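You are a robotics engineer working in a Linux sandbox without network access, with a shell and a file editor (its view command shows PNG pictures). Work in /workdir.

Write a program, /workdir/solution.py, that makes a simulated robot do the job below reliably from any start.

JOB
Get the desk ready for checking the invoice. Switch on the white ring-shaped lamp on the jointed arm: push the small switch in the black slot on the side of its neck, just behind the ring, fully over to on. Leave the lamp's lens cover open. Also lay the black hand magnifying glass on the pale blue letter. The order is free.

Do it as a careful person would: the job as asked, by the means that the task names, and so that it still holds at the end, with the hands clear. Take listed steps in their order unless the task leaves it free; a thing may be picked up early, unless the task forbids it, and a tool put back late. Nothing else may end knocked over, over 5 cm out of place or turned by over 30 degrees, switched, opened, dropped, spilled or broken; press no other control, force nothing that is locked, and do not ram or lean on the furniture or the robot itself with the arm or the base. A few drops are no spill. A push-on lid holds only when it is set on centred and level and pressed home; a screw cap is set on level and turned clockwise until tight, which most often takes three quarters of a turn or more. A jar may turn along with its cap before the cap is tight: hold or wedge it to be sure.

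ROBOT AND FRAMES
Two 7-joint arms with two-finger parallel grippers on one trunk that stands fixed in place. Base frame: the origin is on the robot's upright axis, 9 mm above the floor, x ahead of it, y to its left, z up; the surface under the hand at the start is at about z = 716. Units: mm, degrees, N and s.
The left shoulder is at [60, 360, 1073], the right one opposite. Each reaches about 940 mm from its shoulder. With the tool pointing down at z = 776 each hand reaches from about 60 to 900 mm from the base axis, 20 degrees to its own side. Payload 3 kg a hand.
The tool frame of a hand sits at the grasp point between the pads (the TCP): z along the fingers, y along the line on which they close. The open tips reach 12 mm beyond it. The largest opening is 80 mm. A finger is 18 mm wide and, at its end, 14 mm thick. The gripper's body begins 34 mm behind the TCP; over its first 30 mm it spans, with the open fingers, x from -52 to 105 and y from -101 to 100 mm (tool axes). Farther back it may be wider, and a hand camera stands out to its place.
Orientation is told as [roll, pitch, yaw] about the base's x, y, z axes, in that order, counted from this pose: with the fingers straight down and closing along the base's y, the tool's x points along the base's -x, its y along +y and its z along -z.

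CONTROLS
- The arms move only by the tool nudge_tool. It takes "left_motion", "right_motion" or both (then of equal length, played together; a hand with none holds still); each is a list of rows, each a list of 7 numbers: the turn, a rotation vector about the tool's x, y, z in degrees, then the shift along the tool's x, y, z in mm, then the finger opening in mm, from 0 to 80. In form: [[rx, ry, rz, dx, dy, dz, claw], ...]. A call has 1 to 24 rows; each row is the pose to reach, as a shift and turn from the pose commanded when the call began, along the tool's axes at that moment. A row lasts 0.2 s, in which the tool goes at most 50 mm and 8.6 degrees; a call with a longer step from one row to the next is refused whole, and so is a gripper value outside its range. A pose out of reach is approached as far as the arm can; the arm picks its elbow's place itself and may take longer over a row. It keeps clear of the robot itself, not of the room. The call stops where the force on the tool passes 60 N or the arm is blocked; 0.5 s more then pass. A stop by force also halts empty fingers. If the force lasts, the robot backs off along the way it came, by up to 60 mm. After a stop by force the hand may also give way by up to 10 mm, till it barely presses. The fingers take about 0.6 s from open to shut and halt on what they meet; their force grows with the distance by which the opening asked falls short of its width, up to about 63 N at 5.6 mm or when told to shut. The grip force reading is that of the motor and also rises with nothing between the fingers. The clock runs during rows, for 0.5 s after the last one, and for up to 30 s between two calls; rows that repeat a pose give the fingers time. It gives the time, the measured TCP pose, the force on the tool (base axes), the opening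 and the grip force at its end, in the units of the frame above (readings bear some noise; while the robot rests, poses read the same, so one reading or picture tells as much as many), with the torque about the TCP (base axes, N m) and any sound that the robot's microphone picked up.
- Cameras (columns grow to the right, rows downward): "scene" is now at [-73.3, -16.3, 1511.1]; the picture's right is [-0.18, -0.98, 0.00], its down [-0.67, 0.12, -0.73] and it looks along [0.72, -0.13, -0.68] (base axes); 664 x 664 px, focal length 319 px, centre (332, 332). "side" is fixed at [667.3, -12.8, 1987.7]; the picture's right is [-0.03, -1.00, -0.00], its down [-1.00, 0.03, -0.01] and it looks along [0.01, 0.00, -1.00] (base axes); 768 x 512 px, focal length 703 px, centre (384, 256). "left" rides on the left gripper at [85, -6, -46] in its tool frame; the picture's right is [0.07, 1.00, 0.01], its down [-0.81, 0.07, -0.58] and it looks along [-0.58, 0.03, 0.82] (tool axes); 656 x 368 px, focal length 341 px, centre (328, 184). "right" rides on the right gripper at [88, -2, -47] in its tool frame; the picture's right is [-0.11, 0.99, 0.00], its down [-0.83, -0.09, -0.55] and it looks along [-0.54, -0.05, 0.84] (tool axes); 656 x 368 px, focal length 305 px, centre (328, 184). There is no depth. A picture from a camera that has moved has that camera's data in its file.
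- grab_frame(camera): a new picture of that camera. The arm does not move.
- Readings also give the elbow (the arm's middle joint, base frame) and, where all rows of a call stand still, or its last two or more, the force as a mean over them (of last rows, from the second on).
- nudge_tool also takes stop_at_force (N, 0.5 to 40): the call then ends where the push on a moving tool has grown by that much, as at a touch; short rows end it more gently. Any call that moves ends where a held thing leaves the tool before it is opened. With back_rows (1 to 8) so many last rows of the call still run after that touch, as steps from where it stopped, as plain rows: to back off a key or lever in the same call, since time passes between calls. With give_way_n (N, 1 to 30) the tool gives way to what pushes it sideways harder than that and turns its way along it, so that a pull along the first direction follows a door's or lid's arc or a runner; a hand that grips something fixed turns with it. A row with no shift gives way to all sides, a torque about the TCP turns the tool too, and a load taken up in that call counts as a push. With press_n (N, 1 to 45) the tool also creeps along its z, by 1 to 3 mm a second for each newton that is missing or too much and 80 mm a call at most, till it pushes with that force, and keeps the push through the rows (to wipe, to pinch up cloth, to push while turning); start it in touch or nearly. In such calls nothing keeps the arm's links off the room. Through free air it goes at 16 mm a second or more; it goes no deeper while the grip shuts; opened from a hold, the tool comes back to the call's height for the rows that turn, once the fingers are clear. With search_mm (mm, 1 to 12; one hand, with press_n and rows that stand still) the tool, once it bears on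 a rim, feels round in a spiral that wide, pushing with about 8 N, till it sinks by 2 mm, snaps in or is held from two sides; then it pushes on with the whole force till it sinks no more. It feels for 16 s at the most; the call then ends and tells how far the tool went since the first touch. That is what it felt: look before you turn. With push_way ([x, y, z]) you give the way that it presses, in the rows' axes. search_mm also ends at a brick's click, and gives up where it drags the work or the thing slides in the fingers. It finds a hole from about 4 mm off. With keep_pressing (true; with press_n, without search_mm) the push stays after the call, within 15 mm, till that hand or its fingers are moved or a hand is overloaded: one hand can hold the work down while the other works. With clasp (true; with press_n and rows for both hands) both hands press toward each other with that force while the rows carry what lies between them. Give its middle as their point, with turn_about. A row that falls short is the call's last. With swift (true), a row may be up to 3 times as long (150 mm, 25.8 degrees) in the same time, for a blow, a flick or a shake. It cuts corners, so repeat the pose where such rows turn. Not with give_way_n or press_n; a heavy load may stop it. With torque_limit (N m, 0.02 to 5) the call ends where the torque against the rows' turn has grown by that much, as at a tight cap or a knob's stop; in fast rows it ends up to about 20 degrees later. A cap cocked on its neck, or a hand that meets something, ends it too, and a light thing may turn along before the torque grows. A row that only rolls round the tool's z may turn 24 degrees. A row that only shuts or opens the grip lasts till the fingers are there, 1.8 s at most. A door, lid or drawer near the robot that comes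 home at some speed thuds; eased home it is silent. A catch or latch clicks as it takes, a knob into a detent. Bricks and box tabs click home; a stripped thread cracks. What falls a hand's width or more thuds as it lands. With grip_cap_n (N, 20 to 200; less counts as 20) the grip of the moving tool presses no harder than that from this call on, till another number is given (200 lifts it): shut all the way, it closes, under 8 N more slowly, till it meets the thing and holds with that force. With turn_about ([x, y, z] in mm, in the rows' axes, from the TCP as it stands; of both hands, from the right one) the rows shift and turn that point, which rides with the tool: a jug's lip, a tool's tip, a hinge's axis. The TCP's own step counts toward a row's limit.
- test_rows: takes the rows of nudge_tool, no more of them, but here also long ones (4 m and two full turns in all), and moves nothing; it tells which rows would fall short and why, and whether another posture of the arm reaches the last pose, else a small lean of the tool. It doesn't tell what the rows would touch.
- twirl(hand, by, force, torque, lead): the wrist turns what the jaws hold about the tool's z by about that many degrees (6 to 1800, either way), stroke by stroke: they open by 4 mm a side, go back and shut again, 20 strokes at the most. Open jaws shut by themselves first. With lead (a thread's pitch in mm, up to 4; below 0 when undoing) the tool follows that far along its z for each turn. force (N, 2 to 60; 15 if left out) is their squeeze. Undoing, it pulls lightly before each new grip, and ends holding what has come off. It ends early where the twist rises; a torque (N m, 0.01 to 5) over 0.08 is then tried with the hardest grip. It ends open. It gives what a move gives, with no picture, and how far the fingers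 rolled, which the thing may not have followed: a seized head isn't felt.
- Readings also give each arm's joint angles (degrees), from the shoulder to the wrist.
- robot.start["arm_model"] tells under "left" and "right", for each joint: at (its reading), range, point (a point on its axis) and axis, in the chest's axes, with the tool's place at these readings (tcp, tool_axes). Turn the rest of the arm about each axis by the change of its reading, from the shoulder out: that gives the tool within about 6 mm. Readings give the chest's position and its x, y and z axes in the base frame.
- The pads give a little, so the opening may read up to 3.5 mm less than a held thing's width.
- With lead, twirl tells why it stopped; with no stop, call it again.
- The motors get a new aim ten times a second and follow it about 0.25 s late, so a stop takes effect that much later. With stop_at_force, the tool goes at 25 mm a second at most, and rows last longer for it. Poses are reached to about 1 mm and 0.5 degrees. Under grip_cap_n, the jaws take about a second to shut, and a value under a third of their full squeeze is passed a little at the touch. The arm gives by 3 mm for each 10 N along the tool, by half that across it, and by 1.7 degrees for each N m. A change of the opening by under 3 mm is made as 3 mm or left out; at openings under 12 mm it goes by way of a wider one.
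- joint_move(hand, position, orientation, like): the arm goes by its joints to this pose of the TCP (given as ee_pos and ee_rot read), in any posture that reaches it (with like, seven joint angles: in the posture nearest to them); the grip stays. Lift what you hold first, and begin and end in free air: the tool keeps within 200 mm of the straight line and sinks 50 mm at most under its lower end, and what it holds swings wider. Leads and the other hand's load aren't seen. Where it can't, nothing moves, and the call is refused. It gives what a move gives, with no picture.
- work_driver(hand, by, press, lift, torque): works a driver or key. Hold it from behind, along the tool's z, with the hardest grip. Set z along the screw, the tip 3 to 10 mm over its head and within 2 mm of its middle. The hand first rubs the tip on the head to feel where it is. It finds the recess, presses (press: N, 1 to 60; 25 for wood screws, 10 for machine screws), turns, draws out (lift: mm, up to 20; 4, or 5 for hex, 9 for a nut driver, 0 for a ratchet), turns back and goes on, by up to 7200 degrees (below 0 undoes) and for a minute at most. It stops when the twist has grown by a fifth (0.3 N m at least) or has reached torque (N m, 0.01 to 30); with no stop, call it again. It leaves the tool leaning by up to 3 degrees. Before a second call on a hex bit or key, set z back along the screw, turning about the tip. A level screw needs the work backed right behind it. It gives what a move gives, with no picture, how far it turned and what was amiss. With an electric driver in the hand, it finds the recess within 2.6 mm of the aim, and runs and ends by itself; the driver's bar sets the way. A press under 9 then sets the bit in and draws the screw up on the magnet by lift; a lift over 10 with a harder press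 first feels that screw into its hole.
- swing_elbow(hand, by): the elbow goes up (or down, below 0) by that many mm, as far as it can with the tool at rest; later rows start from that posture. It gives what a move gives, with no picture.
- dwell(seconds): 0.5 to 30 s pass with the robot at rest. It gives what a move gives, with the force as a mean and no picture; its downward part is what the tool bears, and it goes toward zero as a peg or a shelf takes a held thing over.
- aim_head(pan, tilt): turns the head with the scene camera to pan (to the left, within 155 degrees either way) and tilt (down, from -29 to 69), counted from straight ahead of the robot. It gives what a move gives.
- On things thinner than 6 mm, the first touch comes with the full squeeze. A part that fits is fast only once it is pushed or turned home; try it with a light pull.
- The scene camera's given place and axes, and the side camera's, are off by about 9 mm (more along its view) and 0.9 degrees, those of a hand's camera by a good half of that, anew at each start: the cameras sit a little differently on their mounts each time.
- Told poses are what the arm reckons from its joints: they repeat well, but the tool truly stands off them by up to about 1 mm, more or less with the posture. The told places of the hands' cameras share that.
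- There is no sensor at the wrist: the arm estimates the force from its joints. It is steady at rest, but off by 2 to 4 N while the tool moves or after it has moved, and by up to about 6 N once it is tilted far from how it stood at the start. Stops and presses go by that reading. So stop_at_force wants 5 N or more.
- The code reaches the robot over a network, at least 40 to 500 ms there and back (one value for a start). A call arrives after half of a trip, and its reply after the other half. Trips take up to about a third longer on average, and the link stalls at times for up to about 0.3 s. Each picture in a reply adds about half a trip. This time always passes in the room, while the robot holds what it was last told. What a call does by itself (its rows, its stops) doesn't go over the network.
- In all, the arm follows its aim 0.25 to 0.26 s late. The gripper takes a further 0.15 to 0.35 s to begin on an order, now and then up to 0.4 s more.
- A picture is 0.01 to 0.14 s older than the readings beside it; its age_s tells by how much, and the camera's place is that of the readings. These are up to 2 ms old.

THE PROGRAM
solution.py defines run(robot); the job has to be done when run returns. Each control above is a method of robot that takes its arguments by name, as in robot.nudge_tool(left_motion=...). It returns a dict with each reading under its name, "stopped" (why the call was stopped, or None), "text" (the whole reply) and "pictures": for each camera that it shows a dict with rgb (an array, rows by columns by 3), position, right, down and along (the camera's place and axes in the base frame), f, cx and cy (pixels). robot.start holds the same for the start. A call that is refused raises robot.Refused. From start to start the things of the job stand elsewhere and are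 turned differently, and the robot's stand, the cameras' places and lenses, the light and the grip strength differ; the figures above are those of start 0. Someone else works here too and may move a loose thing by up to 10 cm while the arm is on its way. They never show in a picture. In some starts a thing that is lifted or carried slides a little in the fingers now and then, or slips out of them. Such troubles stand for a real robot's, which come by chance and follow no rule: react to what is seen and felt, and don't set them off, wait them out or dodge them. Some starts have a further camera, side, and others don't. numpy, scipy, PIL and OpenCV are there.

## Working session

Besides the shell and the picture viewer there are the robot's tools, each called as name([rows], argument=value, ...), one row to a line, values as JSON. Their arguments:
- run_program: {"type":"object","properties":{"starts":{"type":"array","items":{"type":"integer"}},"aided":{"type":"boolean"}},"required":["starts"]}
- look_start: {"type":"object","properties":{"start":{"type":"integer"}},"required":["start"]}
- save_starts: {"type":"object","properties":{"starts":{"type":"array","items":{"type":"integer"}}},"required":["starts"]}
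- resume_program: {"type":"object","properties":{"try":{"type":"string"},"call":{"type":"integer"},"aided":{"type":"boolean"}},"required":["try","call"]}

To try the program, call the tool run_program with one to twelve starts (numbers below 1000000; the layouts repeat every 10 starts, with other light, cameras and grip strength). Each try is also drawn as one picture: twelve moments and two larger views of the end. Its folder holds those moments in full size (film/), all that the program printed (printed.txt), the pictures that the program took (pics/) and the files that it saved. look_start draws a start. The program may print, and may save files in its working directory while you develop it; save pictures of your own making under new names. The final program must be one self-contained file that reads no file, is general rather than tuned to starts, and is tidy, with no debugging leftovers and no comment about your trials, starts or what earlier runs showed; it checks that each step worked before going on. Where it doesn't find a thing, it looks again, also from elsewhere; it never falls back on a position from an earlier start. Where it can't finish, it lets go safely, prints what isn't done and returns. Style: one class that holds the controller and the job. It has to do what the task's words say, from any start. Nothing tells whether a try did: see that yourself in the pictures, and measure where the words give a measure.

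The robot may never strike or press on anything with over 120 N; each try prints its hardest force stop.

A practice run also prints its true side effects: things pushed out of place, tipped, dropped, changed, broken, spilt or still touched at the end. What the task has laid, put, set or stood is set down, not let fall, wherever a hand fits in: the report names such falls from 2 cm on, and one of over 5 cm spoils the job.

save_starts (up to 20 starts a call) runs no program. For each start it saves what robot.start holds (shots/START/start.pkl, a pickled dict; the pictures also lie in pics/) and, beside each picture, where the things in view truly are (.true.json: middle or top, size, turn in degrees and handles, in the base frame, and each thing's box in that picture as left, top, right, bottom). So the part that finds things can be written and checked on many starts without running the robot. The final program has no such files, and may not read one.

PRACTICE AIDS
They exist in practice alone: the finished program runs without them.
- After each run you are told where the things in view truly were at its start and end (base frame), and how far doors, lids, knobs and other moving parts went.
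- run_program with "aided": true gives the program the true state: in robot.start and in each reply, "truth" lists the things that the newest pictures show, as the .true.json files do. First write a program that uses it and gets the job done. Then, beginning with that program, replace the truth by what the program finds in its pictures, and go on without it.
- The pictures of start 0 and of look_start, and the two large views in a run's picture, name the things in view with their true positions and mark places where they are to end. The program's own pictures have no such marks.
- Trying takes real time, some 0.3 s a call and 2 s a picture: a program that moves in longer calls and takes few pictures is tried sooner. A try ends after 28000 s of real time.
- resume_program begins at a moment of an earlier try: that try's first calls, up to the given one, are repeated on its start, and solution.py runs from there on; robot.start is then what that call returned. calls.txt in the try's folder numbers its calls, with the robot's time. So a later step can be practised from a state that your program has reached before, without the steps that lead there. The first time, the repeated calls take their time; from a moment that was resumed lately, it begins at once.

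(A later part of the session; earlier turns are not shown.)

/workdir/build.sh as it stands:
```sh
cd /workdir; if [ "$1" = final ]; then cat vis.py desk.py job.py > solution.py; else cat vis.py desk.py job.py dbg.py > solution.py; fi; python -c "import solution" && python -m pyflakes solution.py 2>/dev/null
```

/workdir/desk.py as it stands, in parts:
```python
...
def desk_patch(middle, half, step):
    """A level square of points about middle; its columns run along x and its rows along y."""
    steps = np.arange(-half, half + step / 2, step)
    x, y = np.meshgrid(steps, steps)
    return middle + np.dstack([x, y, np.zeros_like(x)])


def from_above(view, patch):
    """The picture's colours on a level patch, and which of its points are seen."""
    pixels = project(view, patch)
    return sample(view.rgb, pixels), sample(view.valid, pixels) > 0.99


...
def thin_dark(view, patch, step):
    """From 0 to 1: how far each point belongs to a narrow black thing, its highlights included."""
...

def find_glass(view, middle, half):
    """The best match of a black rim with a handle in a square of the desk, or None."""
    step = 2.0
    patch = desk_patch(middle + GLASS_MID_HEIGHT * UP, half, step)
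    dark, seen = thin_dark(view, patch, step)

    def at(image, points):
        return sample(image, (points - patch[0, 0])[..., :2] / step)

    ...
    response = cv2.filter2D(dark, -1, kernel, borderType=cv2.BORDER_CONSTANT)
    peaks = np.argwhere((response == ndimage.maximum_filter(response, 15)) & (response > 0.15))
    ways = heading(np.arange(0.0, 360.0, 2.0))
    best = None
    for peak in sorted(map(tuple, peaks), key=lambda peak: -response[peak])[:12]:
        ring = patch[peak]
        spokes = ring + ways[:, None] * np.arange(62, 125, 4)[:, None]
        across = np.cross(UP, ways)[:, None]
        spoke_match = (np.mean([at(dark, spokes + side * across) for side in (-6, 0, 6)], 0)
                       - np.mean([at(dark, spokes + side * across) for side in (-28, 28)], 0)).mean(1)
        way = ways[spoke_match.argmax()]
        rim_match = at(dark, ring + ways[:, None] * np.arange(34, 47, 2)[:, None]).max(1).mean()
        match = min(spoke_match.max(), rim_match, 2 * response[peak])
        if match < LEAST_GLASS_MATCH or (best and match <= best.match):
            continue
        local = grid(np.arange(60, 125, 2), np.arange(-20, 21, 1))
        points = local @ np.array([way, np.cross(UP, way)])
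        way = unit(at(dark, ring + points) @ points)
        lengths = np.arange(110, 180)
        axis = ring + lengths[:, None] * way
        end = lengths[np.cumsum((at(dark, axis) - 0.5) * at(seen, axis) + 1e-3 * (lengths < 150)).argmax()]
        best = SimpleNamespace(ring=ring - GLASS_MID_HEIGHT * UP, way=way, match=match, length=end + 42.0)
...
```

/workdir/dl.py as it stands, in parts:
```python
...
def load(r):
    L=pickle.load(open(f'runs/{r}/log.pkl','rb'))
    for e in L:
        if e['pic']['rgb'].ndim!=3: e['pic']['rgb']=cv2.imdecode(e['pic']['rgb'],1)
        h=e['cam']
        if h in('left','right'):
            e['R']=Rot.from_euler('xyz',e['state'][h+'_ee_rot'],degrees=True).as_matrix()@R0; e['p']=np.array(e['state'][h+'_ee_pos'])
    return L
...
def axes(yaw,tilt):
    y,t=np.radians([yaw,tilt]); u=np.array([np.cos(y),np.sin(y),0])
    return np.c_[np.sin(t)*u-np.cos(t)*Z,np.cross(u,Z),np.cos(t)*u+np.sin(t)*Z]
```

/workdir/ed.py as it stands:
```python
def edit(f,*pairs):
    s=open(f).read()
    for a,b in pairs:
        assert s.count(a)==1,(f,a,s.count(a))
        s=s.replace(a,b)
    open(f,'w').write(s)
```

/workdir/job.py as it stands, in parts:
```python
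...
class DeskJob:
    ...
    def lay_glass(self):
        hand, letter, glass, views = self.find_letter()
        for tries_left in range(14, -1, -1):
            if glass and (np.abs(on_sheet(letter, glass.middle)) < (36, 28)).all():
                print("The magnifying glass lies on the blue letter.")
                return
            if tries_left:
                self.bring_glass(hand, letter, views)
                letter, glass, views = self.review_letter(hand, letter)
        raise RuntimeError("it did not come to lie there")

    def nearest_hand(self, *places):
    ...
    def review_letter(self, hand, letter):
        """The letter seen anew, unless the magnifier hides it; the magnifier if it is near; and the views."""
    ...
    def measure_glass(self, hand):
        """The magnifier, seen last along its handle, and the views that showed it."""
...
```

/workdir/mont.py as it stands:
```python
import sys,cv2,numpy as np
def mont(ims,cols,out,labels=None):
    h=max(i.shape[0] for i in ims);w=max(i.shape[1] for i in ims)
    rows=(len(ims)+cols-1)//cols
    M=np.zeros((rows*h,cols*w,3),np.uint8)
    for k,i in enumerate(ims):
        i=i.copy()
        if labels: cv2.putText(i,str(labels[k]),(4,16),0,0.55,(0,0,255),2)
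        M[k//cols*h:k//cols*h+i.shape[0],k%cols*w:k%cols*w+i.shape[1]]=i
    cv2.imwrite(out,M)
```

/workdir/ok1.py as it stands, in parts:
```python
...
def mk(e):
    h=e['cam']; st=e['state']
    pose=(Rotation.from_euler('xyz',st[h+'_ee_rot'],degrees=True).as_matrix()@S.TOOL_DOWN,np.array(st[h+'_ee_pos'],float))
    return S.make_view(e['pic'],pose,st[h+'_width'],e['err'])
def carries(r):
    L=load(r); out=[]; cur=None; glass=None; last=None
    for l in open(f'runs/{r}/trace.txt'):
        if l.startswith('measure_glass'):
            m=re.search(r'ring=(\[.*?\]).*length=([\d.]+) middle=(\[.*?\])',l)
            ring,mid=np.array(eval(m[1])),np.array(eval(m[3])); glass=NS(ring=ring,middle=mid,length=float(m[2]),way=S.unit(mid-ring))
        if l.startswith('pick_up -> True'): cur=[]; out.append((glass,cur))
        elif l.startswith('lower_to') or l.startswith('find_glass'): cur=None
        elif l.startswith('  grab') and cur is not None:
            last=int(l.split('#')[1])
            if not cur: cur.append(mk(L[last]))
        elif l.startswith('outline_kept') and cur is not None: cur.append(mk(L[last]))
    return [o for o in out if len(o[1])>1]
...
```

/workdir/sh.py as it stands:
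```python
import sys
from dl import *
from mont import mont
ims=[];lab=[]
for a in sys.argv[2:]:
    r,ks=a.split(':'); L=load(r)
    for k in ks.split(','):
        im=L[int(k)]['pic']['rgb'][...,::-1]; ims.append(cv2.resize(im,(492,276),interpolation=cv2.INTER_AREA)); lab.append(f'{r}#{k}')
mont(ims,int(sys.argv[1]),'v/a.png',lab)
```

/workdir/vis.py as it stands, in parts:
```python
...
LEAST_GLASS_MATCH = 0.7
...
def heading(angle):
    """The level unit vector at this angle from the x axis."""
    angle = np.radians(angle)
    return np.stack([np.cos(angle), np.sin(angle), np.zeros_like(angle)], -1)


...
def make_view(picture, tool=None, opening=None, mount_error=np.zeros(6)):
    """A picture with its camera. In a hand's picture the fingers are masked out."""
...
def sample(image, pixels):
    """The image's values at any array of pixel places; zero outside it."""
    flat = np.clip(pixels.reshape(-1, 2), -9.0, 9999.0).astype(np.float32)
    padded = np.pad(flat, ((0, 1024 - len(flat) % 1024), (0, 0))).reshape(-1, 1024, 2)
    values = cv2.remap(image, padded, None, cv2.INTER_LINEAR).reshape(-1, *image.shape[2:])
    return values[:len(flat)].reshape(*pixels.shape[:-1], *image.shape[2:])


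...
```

```bash
cd /workdir; python ts.py 022_start100 022_start103 022_start108 022_start104 022_start109;  for s in 101 102 105 106 107 113 114; do python ts.py 022_start$s | sed 's/.*check:T//' ; done
```

```text
022_start100 L0.78 fit1.00/0.56 bare(0,14.75) bare(15.25,0) cove104 check:T g0.98 S1.00/0.95/0.66 cs[-2.5,-0.2,0.8] g0.71 S1.47/1.28/0.77 |cir| surf721 g0.75 g g S1.46/1.29/0.77 S1.49/1.35/0.74 S1.48/1.34/0.87 |fL| g0.98 g0.94 |mG| |pT| glass:T lowe728.80 glass:T pick_:T k1 k1 k.63 lowe730.80 g g S1.46/1.34/0.47 S1.48/1.34/0.70 |rL| g0.95 g0.94 |mG| |pT| glass:T lowe728.60 glass:T pick_:T k1 k1 k1 k1 k1 k1 k1 k1 k1 k1 k1 k1 lowe735.60 g0.99 g0.99 S1.38/1.04/0.46 S1.39/1.02/0.71 |rL|
022_start103 L0.79 fit1.00/0.55 bare(0,15) bare(15,0) cove101 check:T g0.99 S1.11/1.07/0.64 cs[-2.8,3.5,3.2] g0.98 S1.44/1.29/0.60 |cir| surf732 g0.98 g g S1.44/1.29/0.72 S1.41/1.25/0.66 S1.48/1.32/0.83 |fL| g0.96 g0.99 |mG| |pT| glass:T lowe741.60 glass:T pick_:T k1 k1 k.46 lowe744.40 g0.72 g0.96 S1.40/1.15/0.45 S1.31/1.10/0.65 |rL| g0.98 g1.00 |mG| |pT| glass:F pick_:F g0.95 g1.00 |mG| |pT| glass:T lowe741.70 glass:T pick_:T STOP[ in row 2 (right hand): the held thing left the tool; the commanded po] g g S1.41/1.13/0.46 S1.31/1.11/0.68 |rL| g0.96 g1.00 |mG| |pT| glass:T lowe741.70 glass:T pick_:T k1 k.85 k.10 lowe744.10 g1.00 g1.00 S1.31/1.14/0.45 S1.23/1.11/0.67 |rL| g0.97 g1.00 |mG| |pT| glass:T lowe741.60 glass:T pick_:T STOP[ in row 2 (right hand): the held thing left the tool; the commanded po] g1.00 g1.00 S1.33/1.13/0.47 S1.27/1.12/0.69 |rL| g0.96 g1.00 |mG| |pT| glass:T lowe741.50 glass:T pick_:T k1 k1 STOP[ in row 2 (right hand): the held thing left the tool; the commanded po] g0.97 g0.96 S1.14/1.09/0.44 S1.10/1.04/0.71 |rL| g0.98 g1.00 |mG| |pT| glass:T lowe745.90 glass:T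 pick_:T k.28 lowe749.90 g0.97 g0.93 S1.12/1.05/0.47 S1.10/1.01/0.72 |rL| g0.95 g0.98 |mG| |pT| glass:T lowe746.30 glass:T pick_:T k.96 k.96 lowe748.40 g0.96 g0.95 S1.10/1.01/0.42 S1.08/0.96/0.69 |rL|
022_start108 L0.78 fit1.00/0.62 bare(0,14.75) bare(15.50,0) cove104 check:T g0.94 S1.04/0.75/0.57 cs[-1.2,-0.8,-4.5] g S1.42/1.13/0.64 |cir| surf724 g g g S1.42/1.17/0.68 S1.50/1.36/0.51 S1.47/1.40/0.90 |fL| g1.00 g1.00 |mG| |pT| glass:T lowe734.60 glass:T pick_:T k1 k1 k1 k1 k1 k1 k1 k1 lowe741.70 g g S0.99/0.74/0.28 S1.01/0.69/0.67 |rL| g0.78 g0.83 |mG| |pT| glass:T lowe739.20 glass:T pick_:T k.99 k1 k1 k.98 k.92 k.85 k.93 k.93 k.92 k.93 k.79 k.82 lowe741.40 g0.90 g0.89 S1.12/1.06 S1.08/1.03/0.63 |rL|
022_start104 L0.80 fit1.00/0.62 bare(0,14.75) bare(15.25,0) cove107 check:T g S0.72/0.68/0.66 |cio| aim g S0.70/0.70/0.68 g1.00 S1.30/1.25/0.42 |cir| surf733 g1.00 g1.00 g S1.41/1.26/0.42 S1.36 S1.46/1.41/0.43 |fL| g1.00 g1.00 |mG| |pT| glass:F pick_:F g0.99 g1.00 |mG| |pT| glass:T lowe741.80 glass:T pick_:T k1 k1 k1 k1 k1 k1 k1 k1 k1 k.93 lowe748.40 g0.93 g0.90 S0.95/0.27/0.23 S1.01/0.71/0.30 |rL|
022_start109 L0.77 fit1.00/0.60 bare(0,14.50) bare(15.25,0) cove98 check:T g0.94 S1.18/0.91/0.66 cs[2.5,0.5,-7.8] g S1.29/1.24/0.53 |cir| surf720 g g g S1.34/1.24/0.50 S1.28/1.07 S1.38/1.30/0.61 |fL| g0.96 g0.96 |mG| |pT| glass:T lowe729.80 glass:T pick_:T k1 k1 k1 k.90 k.85 k.83 k.83 k.83 k.83 k.83 lowe736.60 g0.96 g0.86 S1.03/0.35 S1.00/0.32/0.25 |rL|
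 g0.91 S1.15/0.99/0.58 cs[-4.2,5.5,1.8] g0.98 S1.24/1.10/0.64 |cir| surf731 g0.98 g g S1.18/1.11/0.68 S1.11/0.42/0.32 S1.47/1.33/0.79 |fL| g0.97 g0.99 |mG| T! |pT| glass:T lowe739.80 glass:T pick_:T k1 k1 k1 k1 k.99 k.85 lowe747.40 g0.98 g0.98 S0.82 S0.93/0.38/0.36 |rL|
 g0.79 S1.05/1.00/0.63 cs[0.8,-1.5,4.2] g S1.43/1.24/0.53 |cir| surf725 g g g0.75 S1.43/1.24/0.64 S1.39/1.23/0.57 S1.45/1.25/0.85 |fL| g g0.95 g0.97 |mG| |pT| glass:T lowe732.20 glass:T pick_:T k1 k1 k1 k1 k1 k1 k1 k1 k1 k1 lowe738.90 g1.00 g0.99 S0.93/0.90/0.50 S0.86/0.79/0.72 |rL|
 g0.88 S1.06/1.05/0.98 cs[-0.2,-6.2,5.5] g S1.40/1.27/0.92 |cir| surf730 g g g S1.40/1.33/0.96 S1.39/1.36/0.44 S1.45/1.34/0.51 |fL| g0.97 g0.98 |mG| |pT| glass:T lowe739.90 glass:T pick_:T k1 k1 k.99 k.99 k1 k1 k.93 k1 k.89 k.91 k.88 k.95 lowe746.80 g0.93 g0.93 S1.11/1.02/0.48 S1.00/0.89/0.50 |rL|
 g0.87 S1.00/0.98/0.59 cs[-2.0,-0.2,1.8] g S1.42/1.28/0.50 |cir| surf723 g g g S1.41/1.28/0.50 S1.38/1.33/0.64 S1.44/1.33/0.63 |fL| g0.99 g1.00 |mG| |pT| glass:T lowe733.10 glass:T pick_:T k1 k1 k1 k1 k.98 k.97 k.97 k.97 k.97 k.97 k.98 k1 lowe739.30 g0.99 g0.99 S1.23/1.03/0.37 S1.21/0.90/0.53 |rL|
 g0.99 S1.28/1.04/1.00 cs[1.5,-0.8,-5.8] g S1.35/1.15/0.77 |cir| surf715 g g g S1.34/1.15/0.81 S1.36/1.09/0.76 S1.20/1.11/0.63 |fL| g1.00 g0.94 |mG| |pT| glass:T lowe728.90 glass:T pick_:T k.99 k.99 k.99 k.99 k.99 k.99 k.99 k.99 k.99 k.99 k.99 k.99 lowe736.30 g0.91 g0.92 S1.15/0.79/0.39 S1.04/0.82/0.66 |rL|
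 g0.84 S0.92/0.91/0.65 cs[3.8,-0.5,12.0] g S1.15/1.04/0.54 |cir| surf732 g g g S1.14/1.06/0.70 S1.38/1.03/0.54 S1.47/1.33/0.50 |fL| g0.93 g0.98 |mG| |pT| glass:T lowe741.80 glass:T pick_:T k1 k1 k1 k1 k1 k1 k1 k.04 lowe748.60 g0.97 g0.96 S1.10/1.02/0.48 S1.02/0.93/0.31 |rL|
 g S1.15/0.92/0.72 g1.00 S1.44/1.25/0.38 |cir| surf733 g1.00 g g S1.44/1.25/0.39 S1.29 S1.42/1.34/0.29 |fL| g0.99 g1.00 |mG| |pT| glass:T lowe741.90 glass:T pick_:T k1 k.95 k.88 k.88 k.88 k.88 k.88 k.88 k.88 k.88 k.88 lowe748.80 g0.95 g0.87 S0.93 S0.91/0.69/0.25 |rL|
```

```bash
cd /workdir && grep -n -E "grab|find_glass|review_letter|measure_glass|plan_transfer|lower_to" runs/022_start108/trace.txt | cut -c1-200 | sed -n '36,62p'
```

```text
138:  grab right #25
141:  grab right #26
144:lower_to_touch -> 741.70
150:  grab right #27
153:  grab right #28
154:find_glass -> None
155:find_glass -> None
159:review_letter -> ({middle=[813.4, -309.5, 724.0] way=[0.0, 1.0, 0.0] match=0.74},None,(V,V))
162:  grab right #29
163:find_glass -> {ring=[799.4, -367.8, 719.0] way=[0.2, 1.0, 0.0] match=0.78 length=205.00 middle=[813.3, -308.9, 719.0]}
166:  grab right #30
167:find_glass -> {ring=[793.3, -364.9, 719.0] way=[0.2, 1.0, 0.0] match=0.83 length=214.00 middle=[807.2, -301.4, 719.0]}
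168:measure_glass -> ({ring=[793.3, -364.9, 719.0] way=[0.2, 1.0, 0.0] match=0.83 length=214.00 middle=[807.2, -301.4, 719.0]},(V,V))
170:plan_transfer -> {stations=(([813.6, -272.1, 719.0],77.66),([773.6, -305.7, 721.5],-6.17),([813.4, -339.5, 724.0],-90.00)) lift=36.00}
174:  grab right #31
179:lower_to_touch -> 739.20
181:  grab right #32
186:  grab right #33
189:  grab right #34
192:  grab right #35
195:  grab right #36
198:  grab right #37
201:  grab right #38
204:  grab right #39
207:  grab right #40
210:  grab right #41
213:  grab right #42
```

```bash
cd /workdir && python sh.py 3 022_start108:27,28,29,30,46,47
```

```text
(no output)
```

View /workdir/v/a.png

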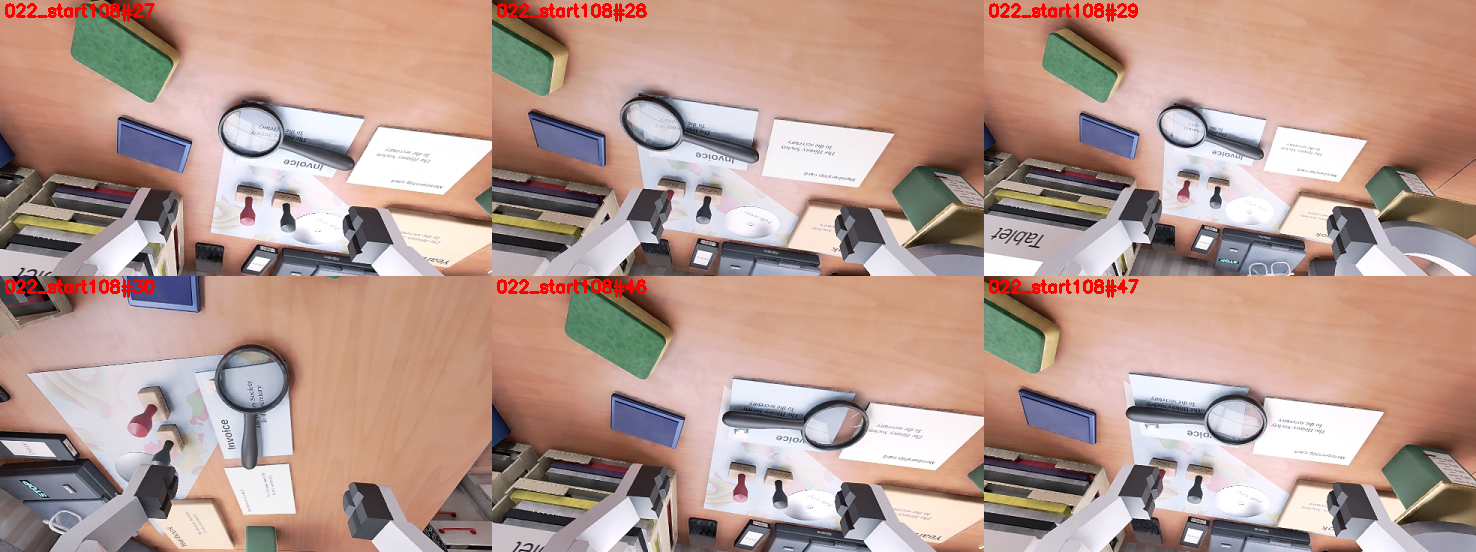

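```bash
cd /workdir && cat > fg1.py <<'E'
from ok1 import *
import inspect
src=inspect.getsource(S.find_glass).replace("        if match < LEAST","        if match>0.4: print('   ',ring.round(),'spoke %.2f rim %.2f resp %.2f'%(spoke_match.max(),rim_match,2*response[peak]))\n        if match < LEAST")
exec(src,S.__dict__)
L=load('022_start108'); ims=[]
for k in (27,28,29,30):
    v=mk(L[k])
    for z in (719,724,729):
        print(k,z); S.find_glass(v,np.array([810,-308.,z]),240)
    p=S.desk_patch(np.array([810,-308.,733]),140,2); ims.append(cv2.resize(np.dstack([S.thin_dark(v,p,2.)[0]*255]*3).astype(np.uint8),(300,300)))
cv2.imwrite('v/a.png',np.hstack(ims))
E
python fg1.py
```

```text
27 719
    [ 798. -370.  728.] spoke 0.69 rim 1.00 resp 1.28
    [ 958. -314.  728.] spoke 0.65 rim 0.63 resp 0.57
27 724
    [ 794. -370.  733.] spoke 0.70 rim 1.00 resp 1.40
    [ 952. -316.  733.] spoke 0.59 rim 0.62 resp 0.53
27 729
    [ 790. -368.  738.] spoke 0.74 rim 1.00 resp 1.43
    [ 946. -318.  738.] spoke 0.56 rim 0.62 resp 0.50
28 719
    [ 800. -368.  728.] spoke 0.73 rim 1.00 resp 1.45
    [ 854. -424.  728.] spoke 0.74 rim 0.40 resp 0.41
28 724
    [ 796. -366.  733.] spoke 0.72 rim 1.00 resp 1.56
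    [ 850. -420.  733.] spoke 0.74 rim 0.40 resp 0.43
28 729
    [ 792. -364.  738.] spoke 0.74 rim 1.00 resp 1.60
    [ 848. -414.  738.] spoke 0.71 rim 0.42 resp 0.41
29 719
    [ 798. -368.  728.] spoke 0.76 rim 1.00 resp 1.32
29 724
    [ 796. -366.  733.] spoke 0.77 rim 1.00 resp 1.37
29 729
    [ 792. -366.  738.] spoke 0.80 rim 1.00 resp 1.47
30 719
    [ 794. -364.  728.] spoke 0.80 rim 1.00 resp 1.54
    [ 772. -292.  728.] spoke 0.62 rim 0.51 resp 0.48
    [ 842. -302.  728.] spoke 0.58 rim 0.54 resp 0.46
30 724
    [ 794. -368.  733.] spoke 0.80 rim 1.00 resp 1.46
    [ 770. -296.  733.] spoke 0.59 rim 0.48 resp 0.45
    [ 840. -308.  733.] spoke 0.57 rim 0.55 resp 0.44
30 729
    [ 794. -370.  738.] spoke 0.80 rim 1.00 resp 1.55
    [ 840. -312.  738.] spoke 0.54 rim 0.54 resp 0.47
    [ 770. -300.  738.] spoke 0.57 rim 0.48 resp 0.45
```

View /workdir/v/a.png

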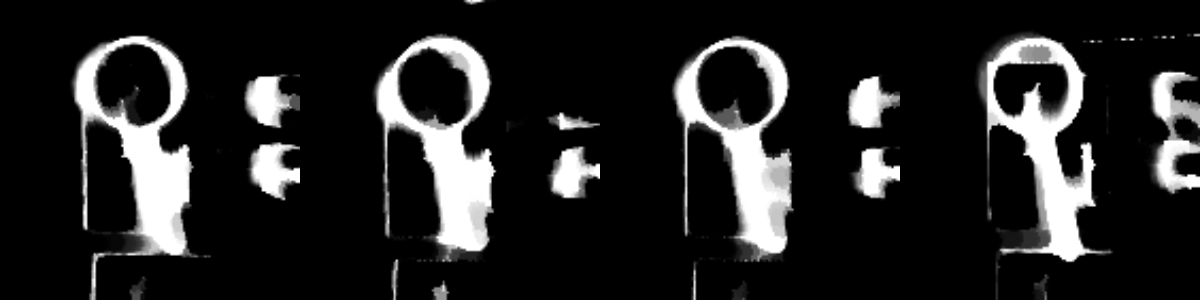

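```bash
cd /workdir && cat > fg2.py <<'E'
from ok1 import *
import inspect,glob,pickle
from multiprocessing import Pool
src=inspect.getsource(S.find_glass).replace("        if match < LEAST","""        fl=np.array([at(dark, spokes + side * across) for side in (-28, 28)]).mean(2); core=np.mean([at(dark, spokes + side * across) for side in (-6, 0, 6)], 0).mean(1)
        REC.append((ring,spoke_match.max(),(core-0.25*fl.max(0)-0.75*fl.min(0)).max(),rim_match,2*response[peak]))
        if match < LEAST""")
exec(src,S.__dict__)
def one(r):
    cv2.setNumThreads(1)
    t=open(f'runs/{r}/trace.txt').read(); m=re.search(r'surface_height -> ([\d.]+)',t)
    if not m: return []
    z=float(m[1])-5; k0=int(re.search(r'check_lamp -> True.*?#(\d+)',t,re.S)[1]); out=[]
    for k,e in enumerate(load(r)):
        if k<k0: continue
        v=S.make_view(e['pic']) if e['cam']=='scene' else mk(e)
        if v.eye[2]-z<200: continue
        mid=v.eye+v.axes[:,2]*(z-v.eye[2])/v.axes[2,2]; S.REC=[]
        S.find_glass(v,mid,440)
        for ring,a,b,c,d in S.REC:
            if min(b,c,d)>0.66:
                out.append((r,k,e['cam'],ring,min(a,c,d),min(b,c,d),a,b,c,d,S.from_above(v,S.desk_patch(ring,150,2))[0].astype(np.uint8)))
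    return out
rs=[f.split('/')[1] for f in sorted(glob.glob('runs/01[246]_*/log.pkl')+glob.glob('runs/02*/log.pkl'))]
with Pool(4) as p: o=sum(p.map(one,rs),[])
pickle.dump(o,open('/tmp/fg.pkl','wb')); print(len(rs),len(o))
from mont import mont
o=[x for x in o if x[4]<0.82]; o.sort(key=lambda x:-x[5]); print(len(o))
mont([x[-1][...,::-1].copy() for x in o[:70]],10,'v/a.png',['%.2f %.2f %s'%(x[4],x[5],x[2][0]) for x in o[:70]])
E
time python fg2.py
```

```text
38 303
64
real	0m18.987s
user	0m35.211s
sys	0m0.962s
```

View /workdir/v/a.png

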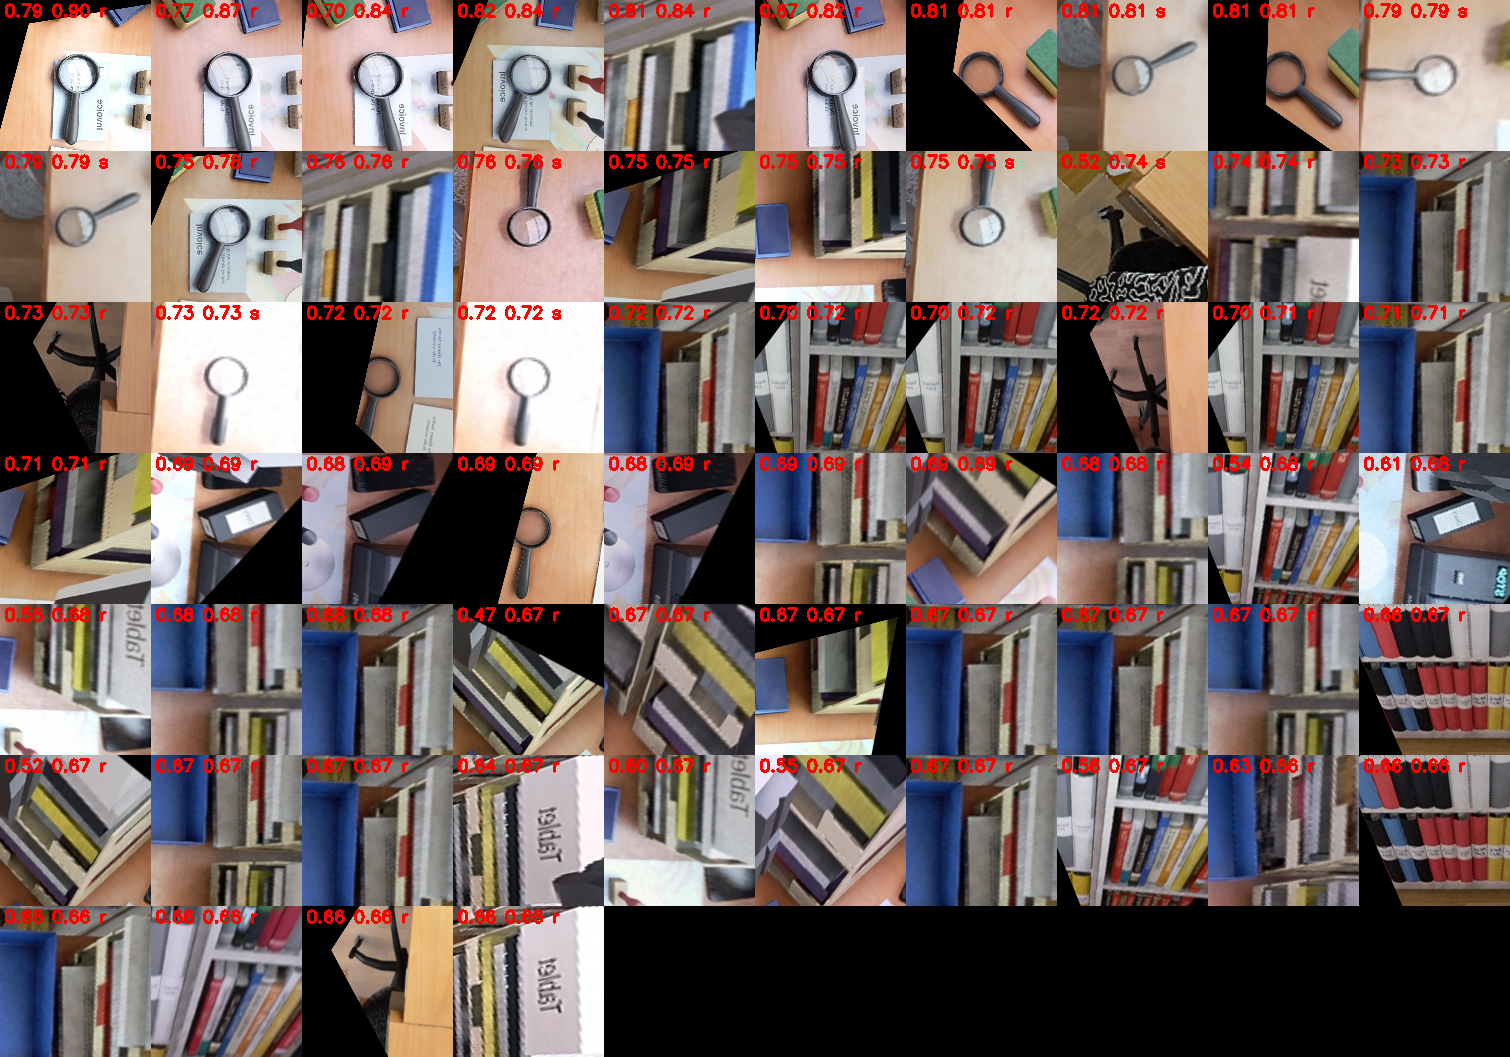

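```bash
cd /workdir && cat > fg3.py <<'E'
import pickle,numpy as np,cv2,solution as S
from mont import mont
o=pickle.load(open('/tmp/fg.pkl','rb')); R=[]
ways=S.heading(np.arange(0,360,2.))
for x in o:
    light=x[-1].max(2).astype(np.float32)
    pol=S.sample(light,75+(ways[:,None]*np.arange(28,53,2)[:,None])[...,:2]/2)
    across,along=np.abs(np.diff(pol,axis=1)).mean(1)/2,np.abs(pol-np.roll(pol,1,0)).mean(1)/1.4
    R.append((np.mean(across/(across+along+1e-3)),)+x)
R.sort(key=lambda x:x[0])
print(np.round([x[0] for x in R[::8]],2))
mont([x[-1][...,::-1].copy() for x in R[30:70]],10,'v/a.png',['%.2f %.2f %s'%(x[0],x[6],x[3][0]) for x in R[30:70]])
E
python fg3.py
```

```text
[0.45 0.54 0.56 0.57 0.58 0.59 0.63 0.73 0.74 0.75 0.76 0.76 0.76 0.76
 0.77 0.78 0.78 0.78 0.78 0.78 0.79 0.79 0.79 0.79 0.79 0.8  0.8  0.8
 0.8  0.8  0.81 0.81 0.81 0.82 0.82 0.82 0.83 0.84]
```

View /workdir/v/a.png

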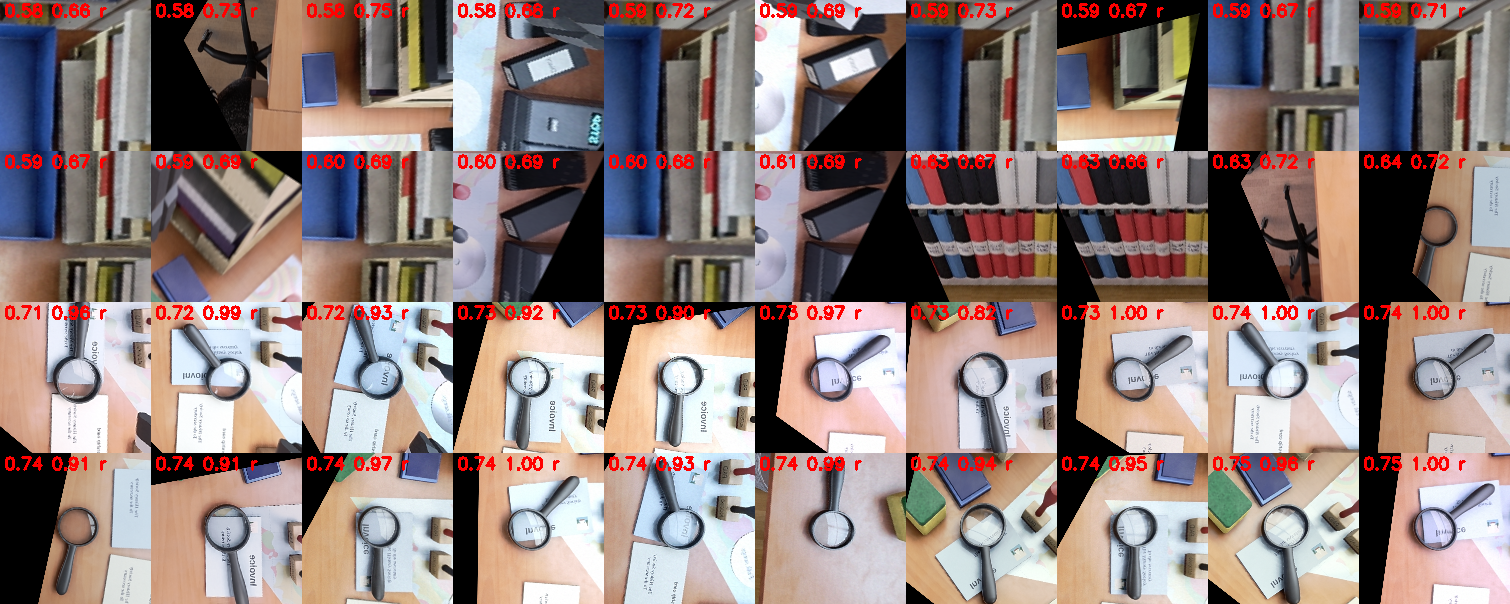

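```bash
cd /workdir && python - <<'E'
from ed import edit
edit('desk.py',('''def find_glass(view, middle, half):''','''def roundness(view, middle):
    """The share of the contrast round a rim that lies across it. Straight edges give about a half."""
    spokes = heading(np.arange(0.0, 360.0, 3.0))[:, None] * np.arange(28, 53, 2)[:, None]
    light = from_above(view, middle + spokes)[0].max(2)
    across, along = np.abs(np.diff(light, axis=1)).mean(1), np.abs(light - np.roll(light, 1, 0)).mean(1)
    return np.mean(across / (across + along + 1e-3))


def find_glass(view, middle, half):'''),
('''        spoke_match = (np.mean([at(dark, spokes + side * across) for side in (-6, 0, 6)], 0)
                       - np.mean([at(dark, spokes + side * across) for side in (-28, 28)], 0)).mean(1)
''','''        core, flanks = ([at(dark, spokes + side * across).mean(1) for side in sides]
                        for sides in ((-6, 0, 6), (-28, 28)))
        spoke_match = np.mean(core, 0) - np.percentile(flanks, 25, axis=0)
'''),
('''        if match < LEAST_GLASS_MATCH or (best and match <= best.match):''','''        if match < LEAST_GLASS_MATCH or (best and match <= best.match) or roundness(view, ring) < 0.65:'''))
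edit('job.py',('''                letter, glass, views = self.review_letter(hand, letter)
''','''                letter, glass, views = self.review_letter(hand, letter)
                glass = glass or self.measure_glass(hand)[0]
'''))
E
sh build.sh; sed -i 's/REC.append((ring,spoke_match.max(),/REC.append((ring,roundness(view,ring),/' fg2.py; python fg2.py; python - <<'E'
import pickle,numpy as np
from mont import mont
o=pickle.load(open('/tmp/fg.pkl','rb')); o.sort(key=lambda x:x[6])
print(' '.join('%.2f/%.2f'%(x[6],x[5]) for x in o[30:75]))
E
```

```text
38 303
269
0.57/0.67 0.57/0.73 0.57/0.72 0.57/0.73 0.57/0.71 0.58/0.75 0.58/0.69 0.58/0.69 0.58/0.67 0.58/0.67 0.58/0.67 0.59/0.69 0.59/0.69 0.59/0.69 0.60/0.69 0.60/0.68 0.61/0.67 0.62/0.66 0.63/0.72 0.63/0.72 0.72/0.96 0.72/0.99 0.72/0.93 0.73/0.82 0.74/1.00 0.74/0.95 0.74/0.93 0.74/0.97 0.74/0.99 0.74/0.93 0.74/0.97 0.75/1.00 0.75/0.94 0.75/0.97 0.75/0.95 0.75/0.97 0.75/0.99 0.75/0.99 0.75/0.90 0.75/1.00 0.75/0.94 0.76/1.00 0.76/0.97 0.76/0.95 0.76/0.99
```

```bash
cd /workdir && sed -i 's/roundness(view, ring) < 0.65/roundness(view, ring) < 0.66/' desk.py && sh build.sh final && cp solution.py sol_final_2.py && python - <<'E'
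import ast,re
s=open('solution.py').read(); t=ast.parse(s)
names=[n.name for n in ast.walk(t) if isinstance(n,ast.FunctionDef)]+[x.id for n in t.body if isinstance(n,ast.Assign) for x in ast.walk(n.targets[0]) if isinstance(x,ast.Name)]
print([n for n in names if len(re.findall(r'\b'+n+r'\b',s))<2], max(map(len,s.split('\n'))), s.count('\n'))
for f in ast.walk(t):
    if isinstance(f,ast.FunctionDef):
        st={x.id for x in ast.walk(f) if isinstance(x,ast.Name) and isinstance(x.ctx,ast.Store)}|{a.arg for a in f.args.args}
        ld={x.id for x in ast.walk(f) if isinstance(x,ast.Name) and isinstance(x.ctx,ast.Load)}
        u=st-ld-{'_'}
        if u: print(f.name,u)
E
```

```text
(no output)
```

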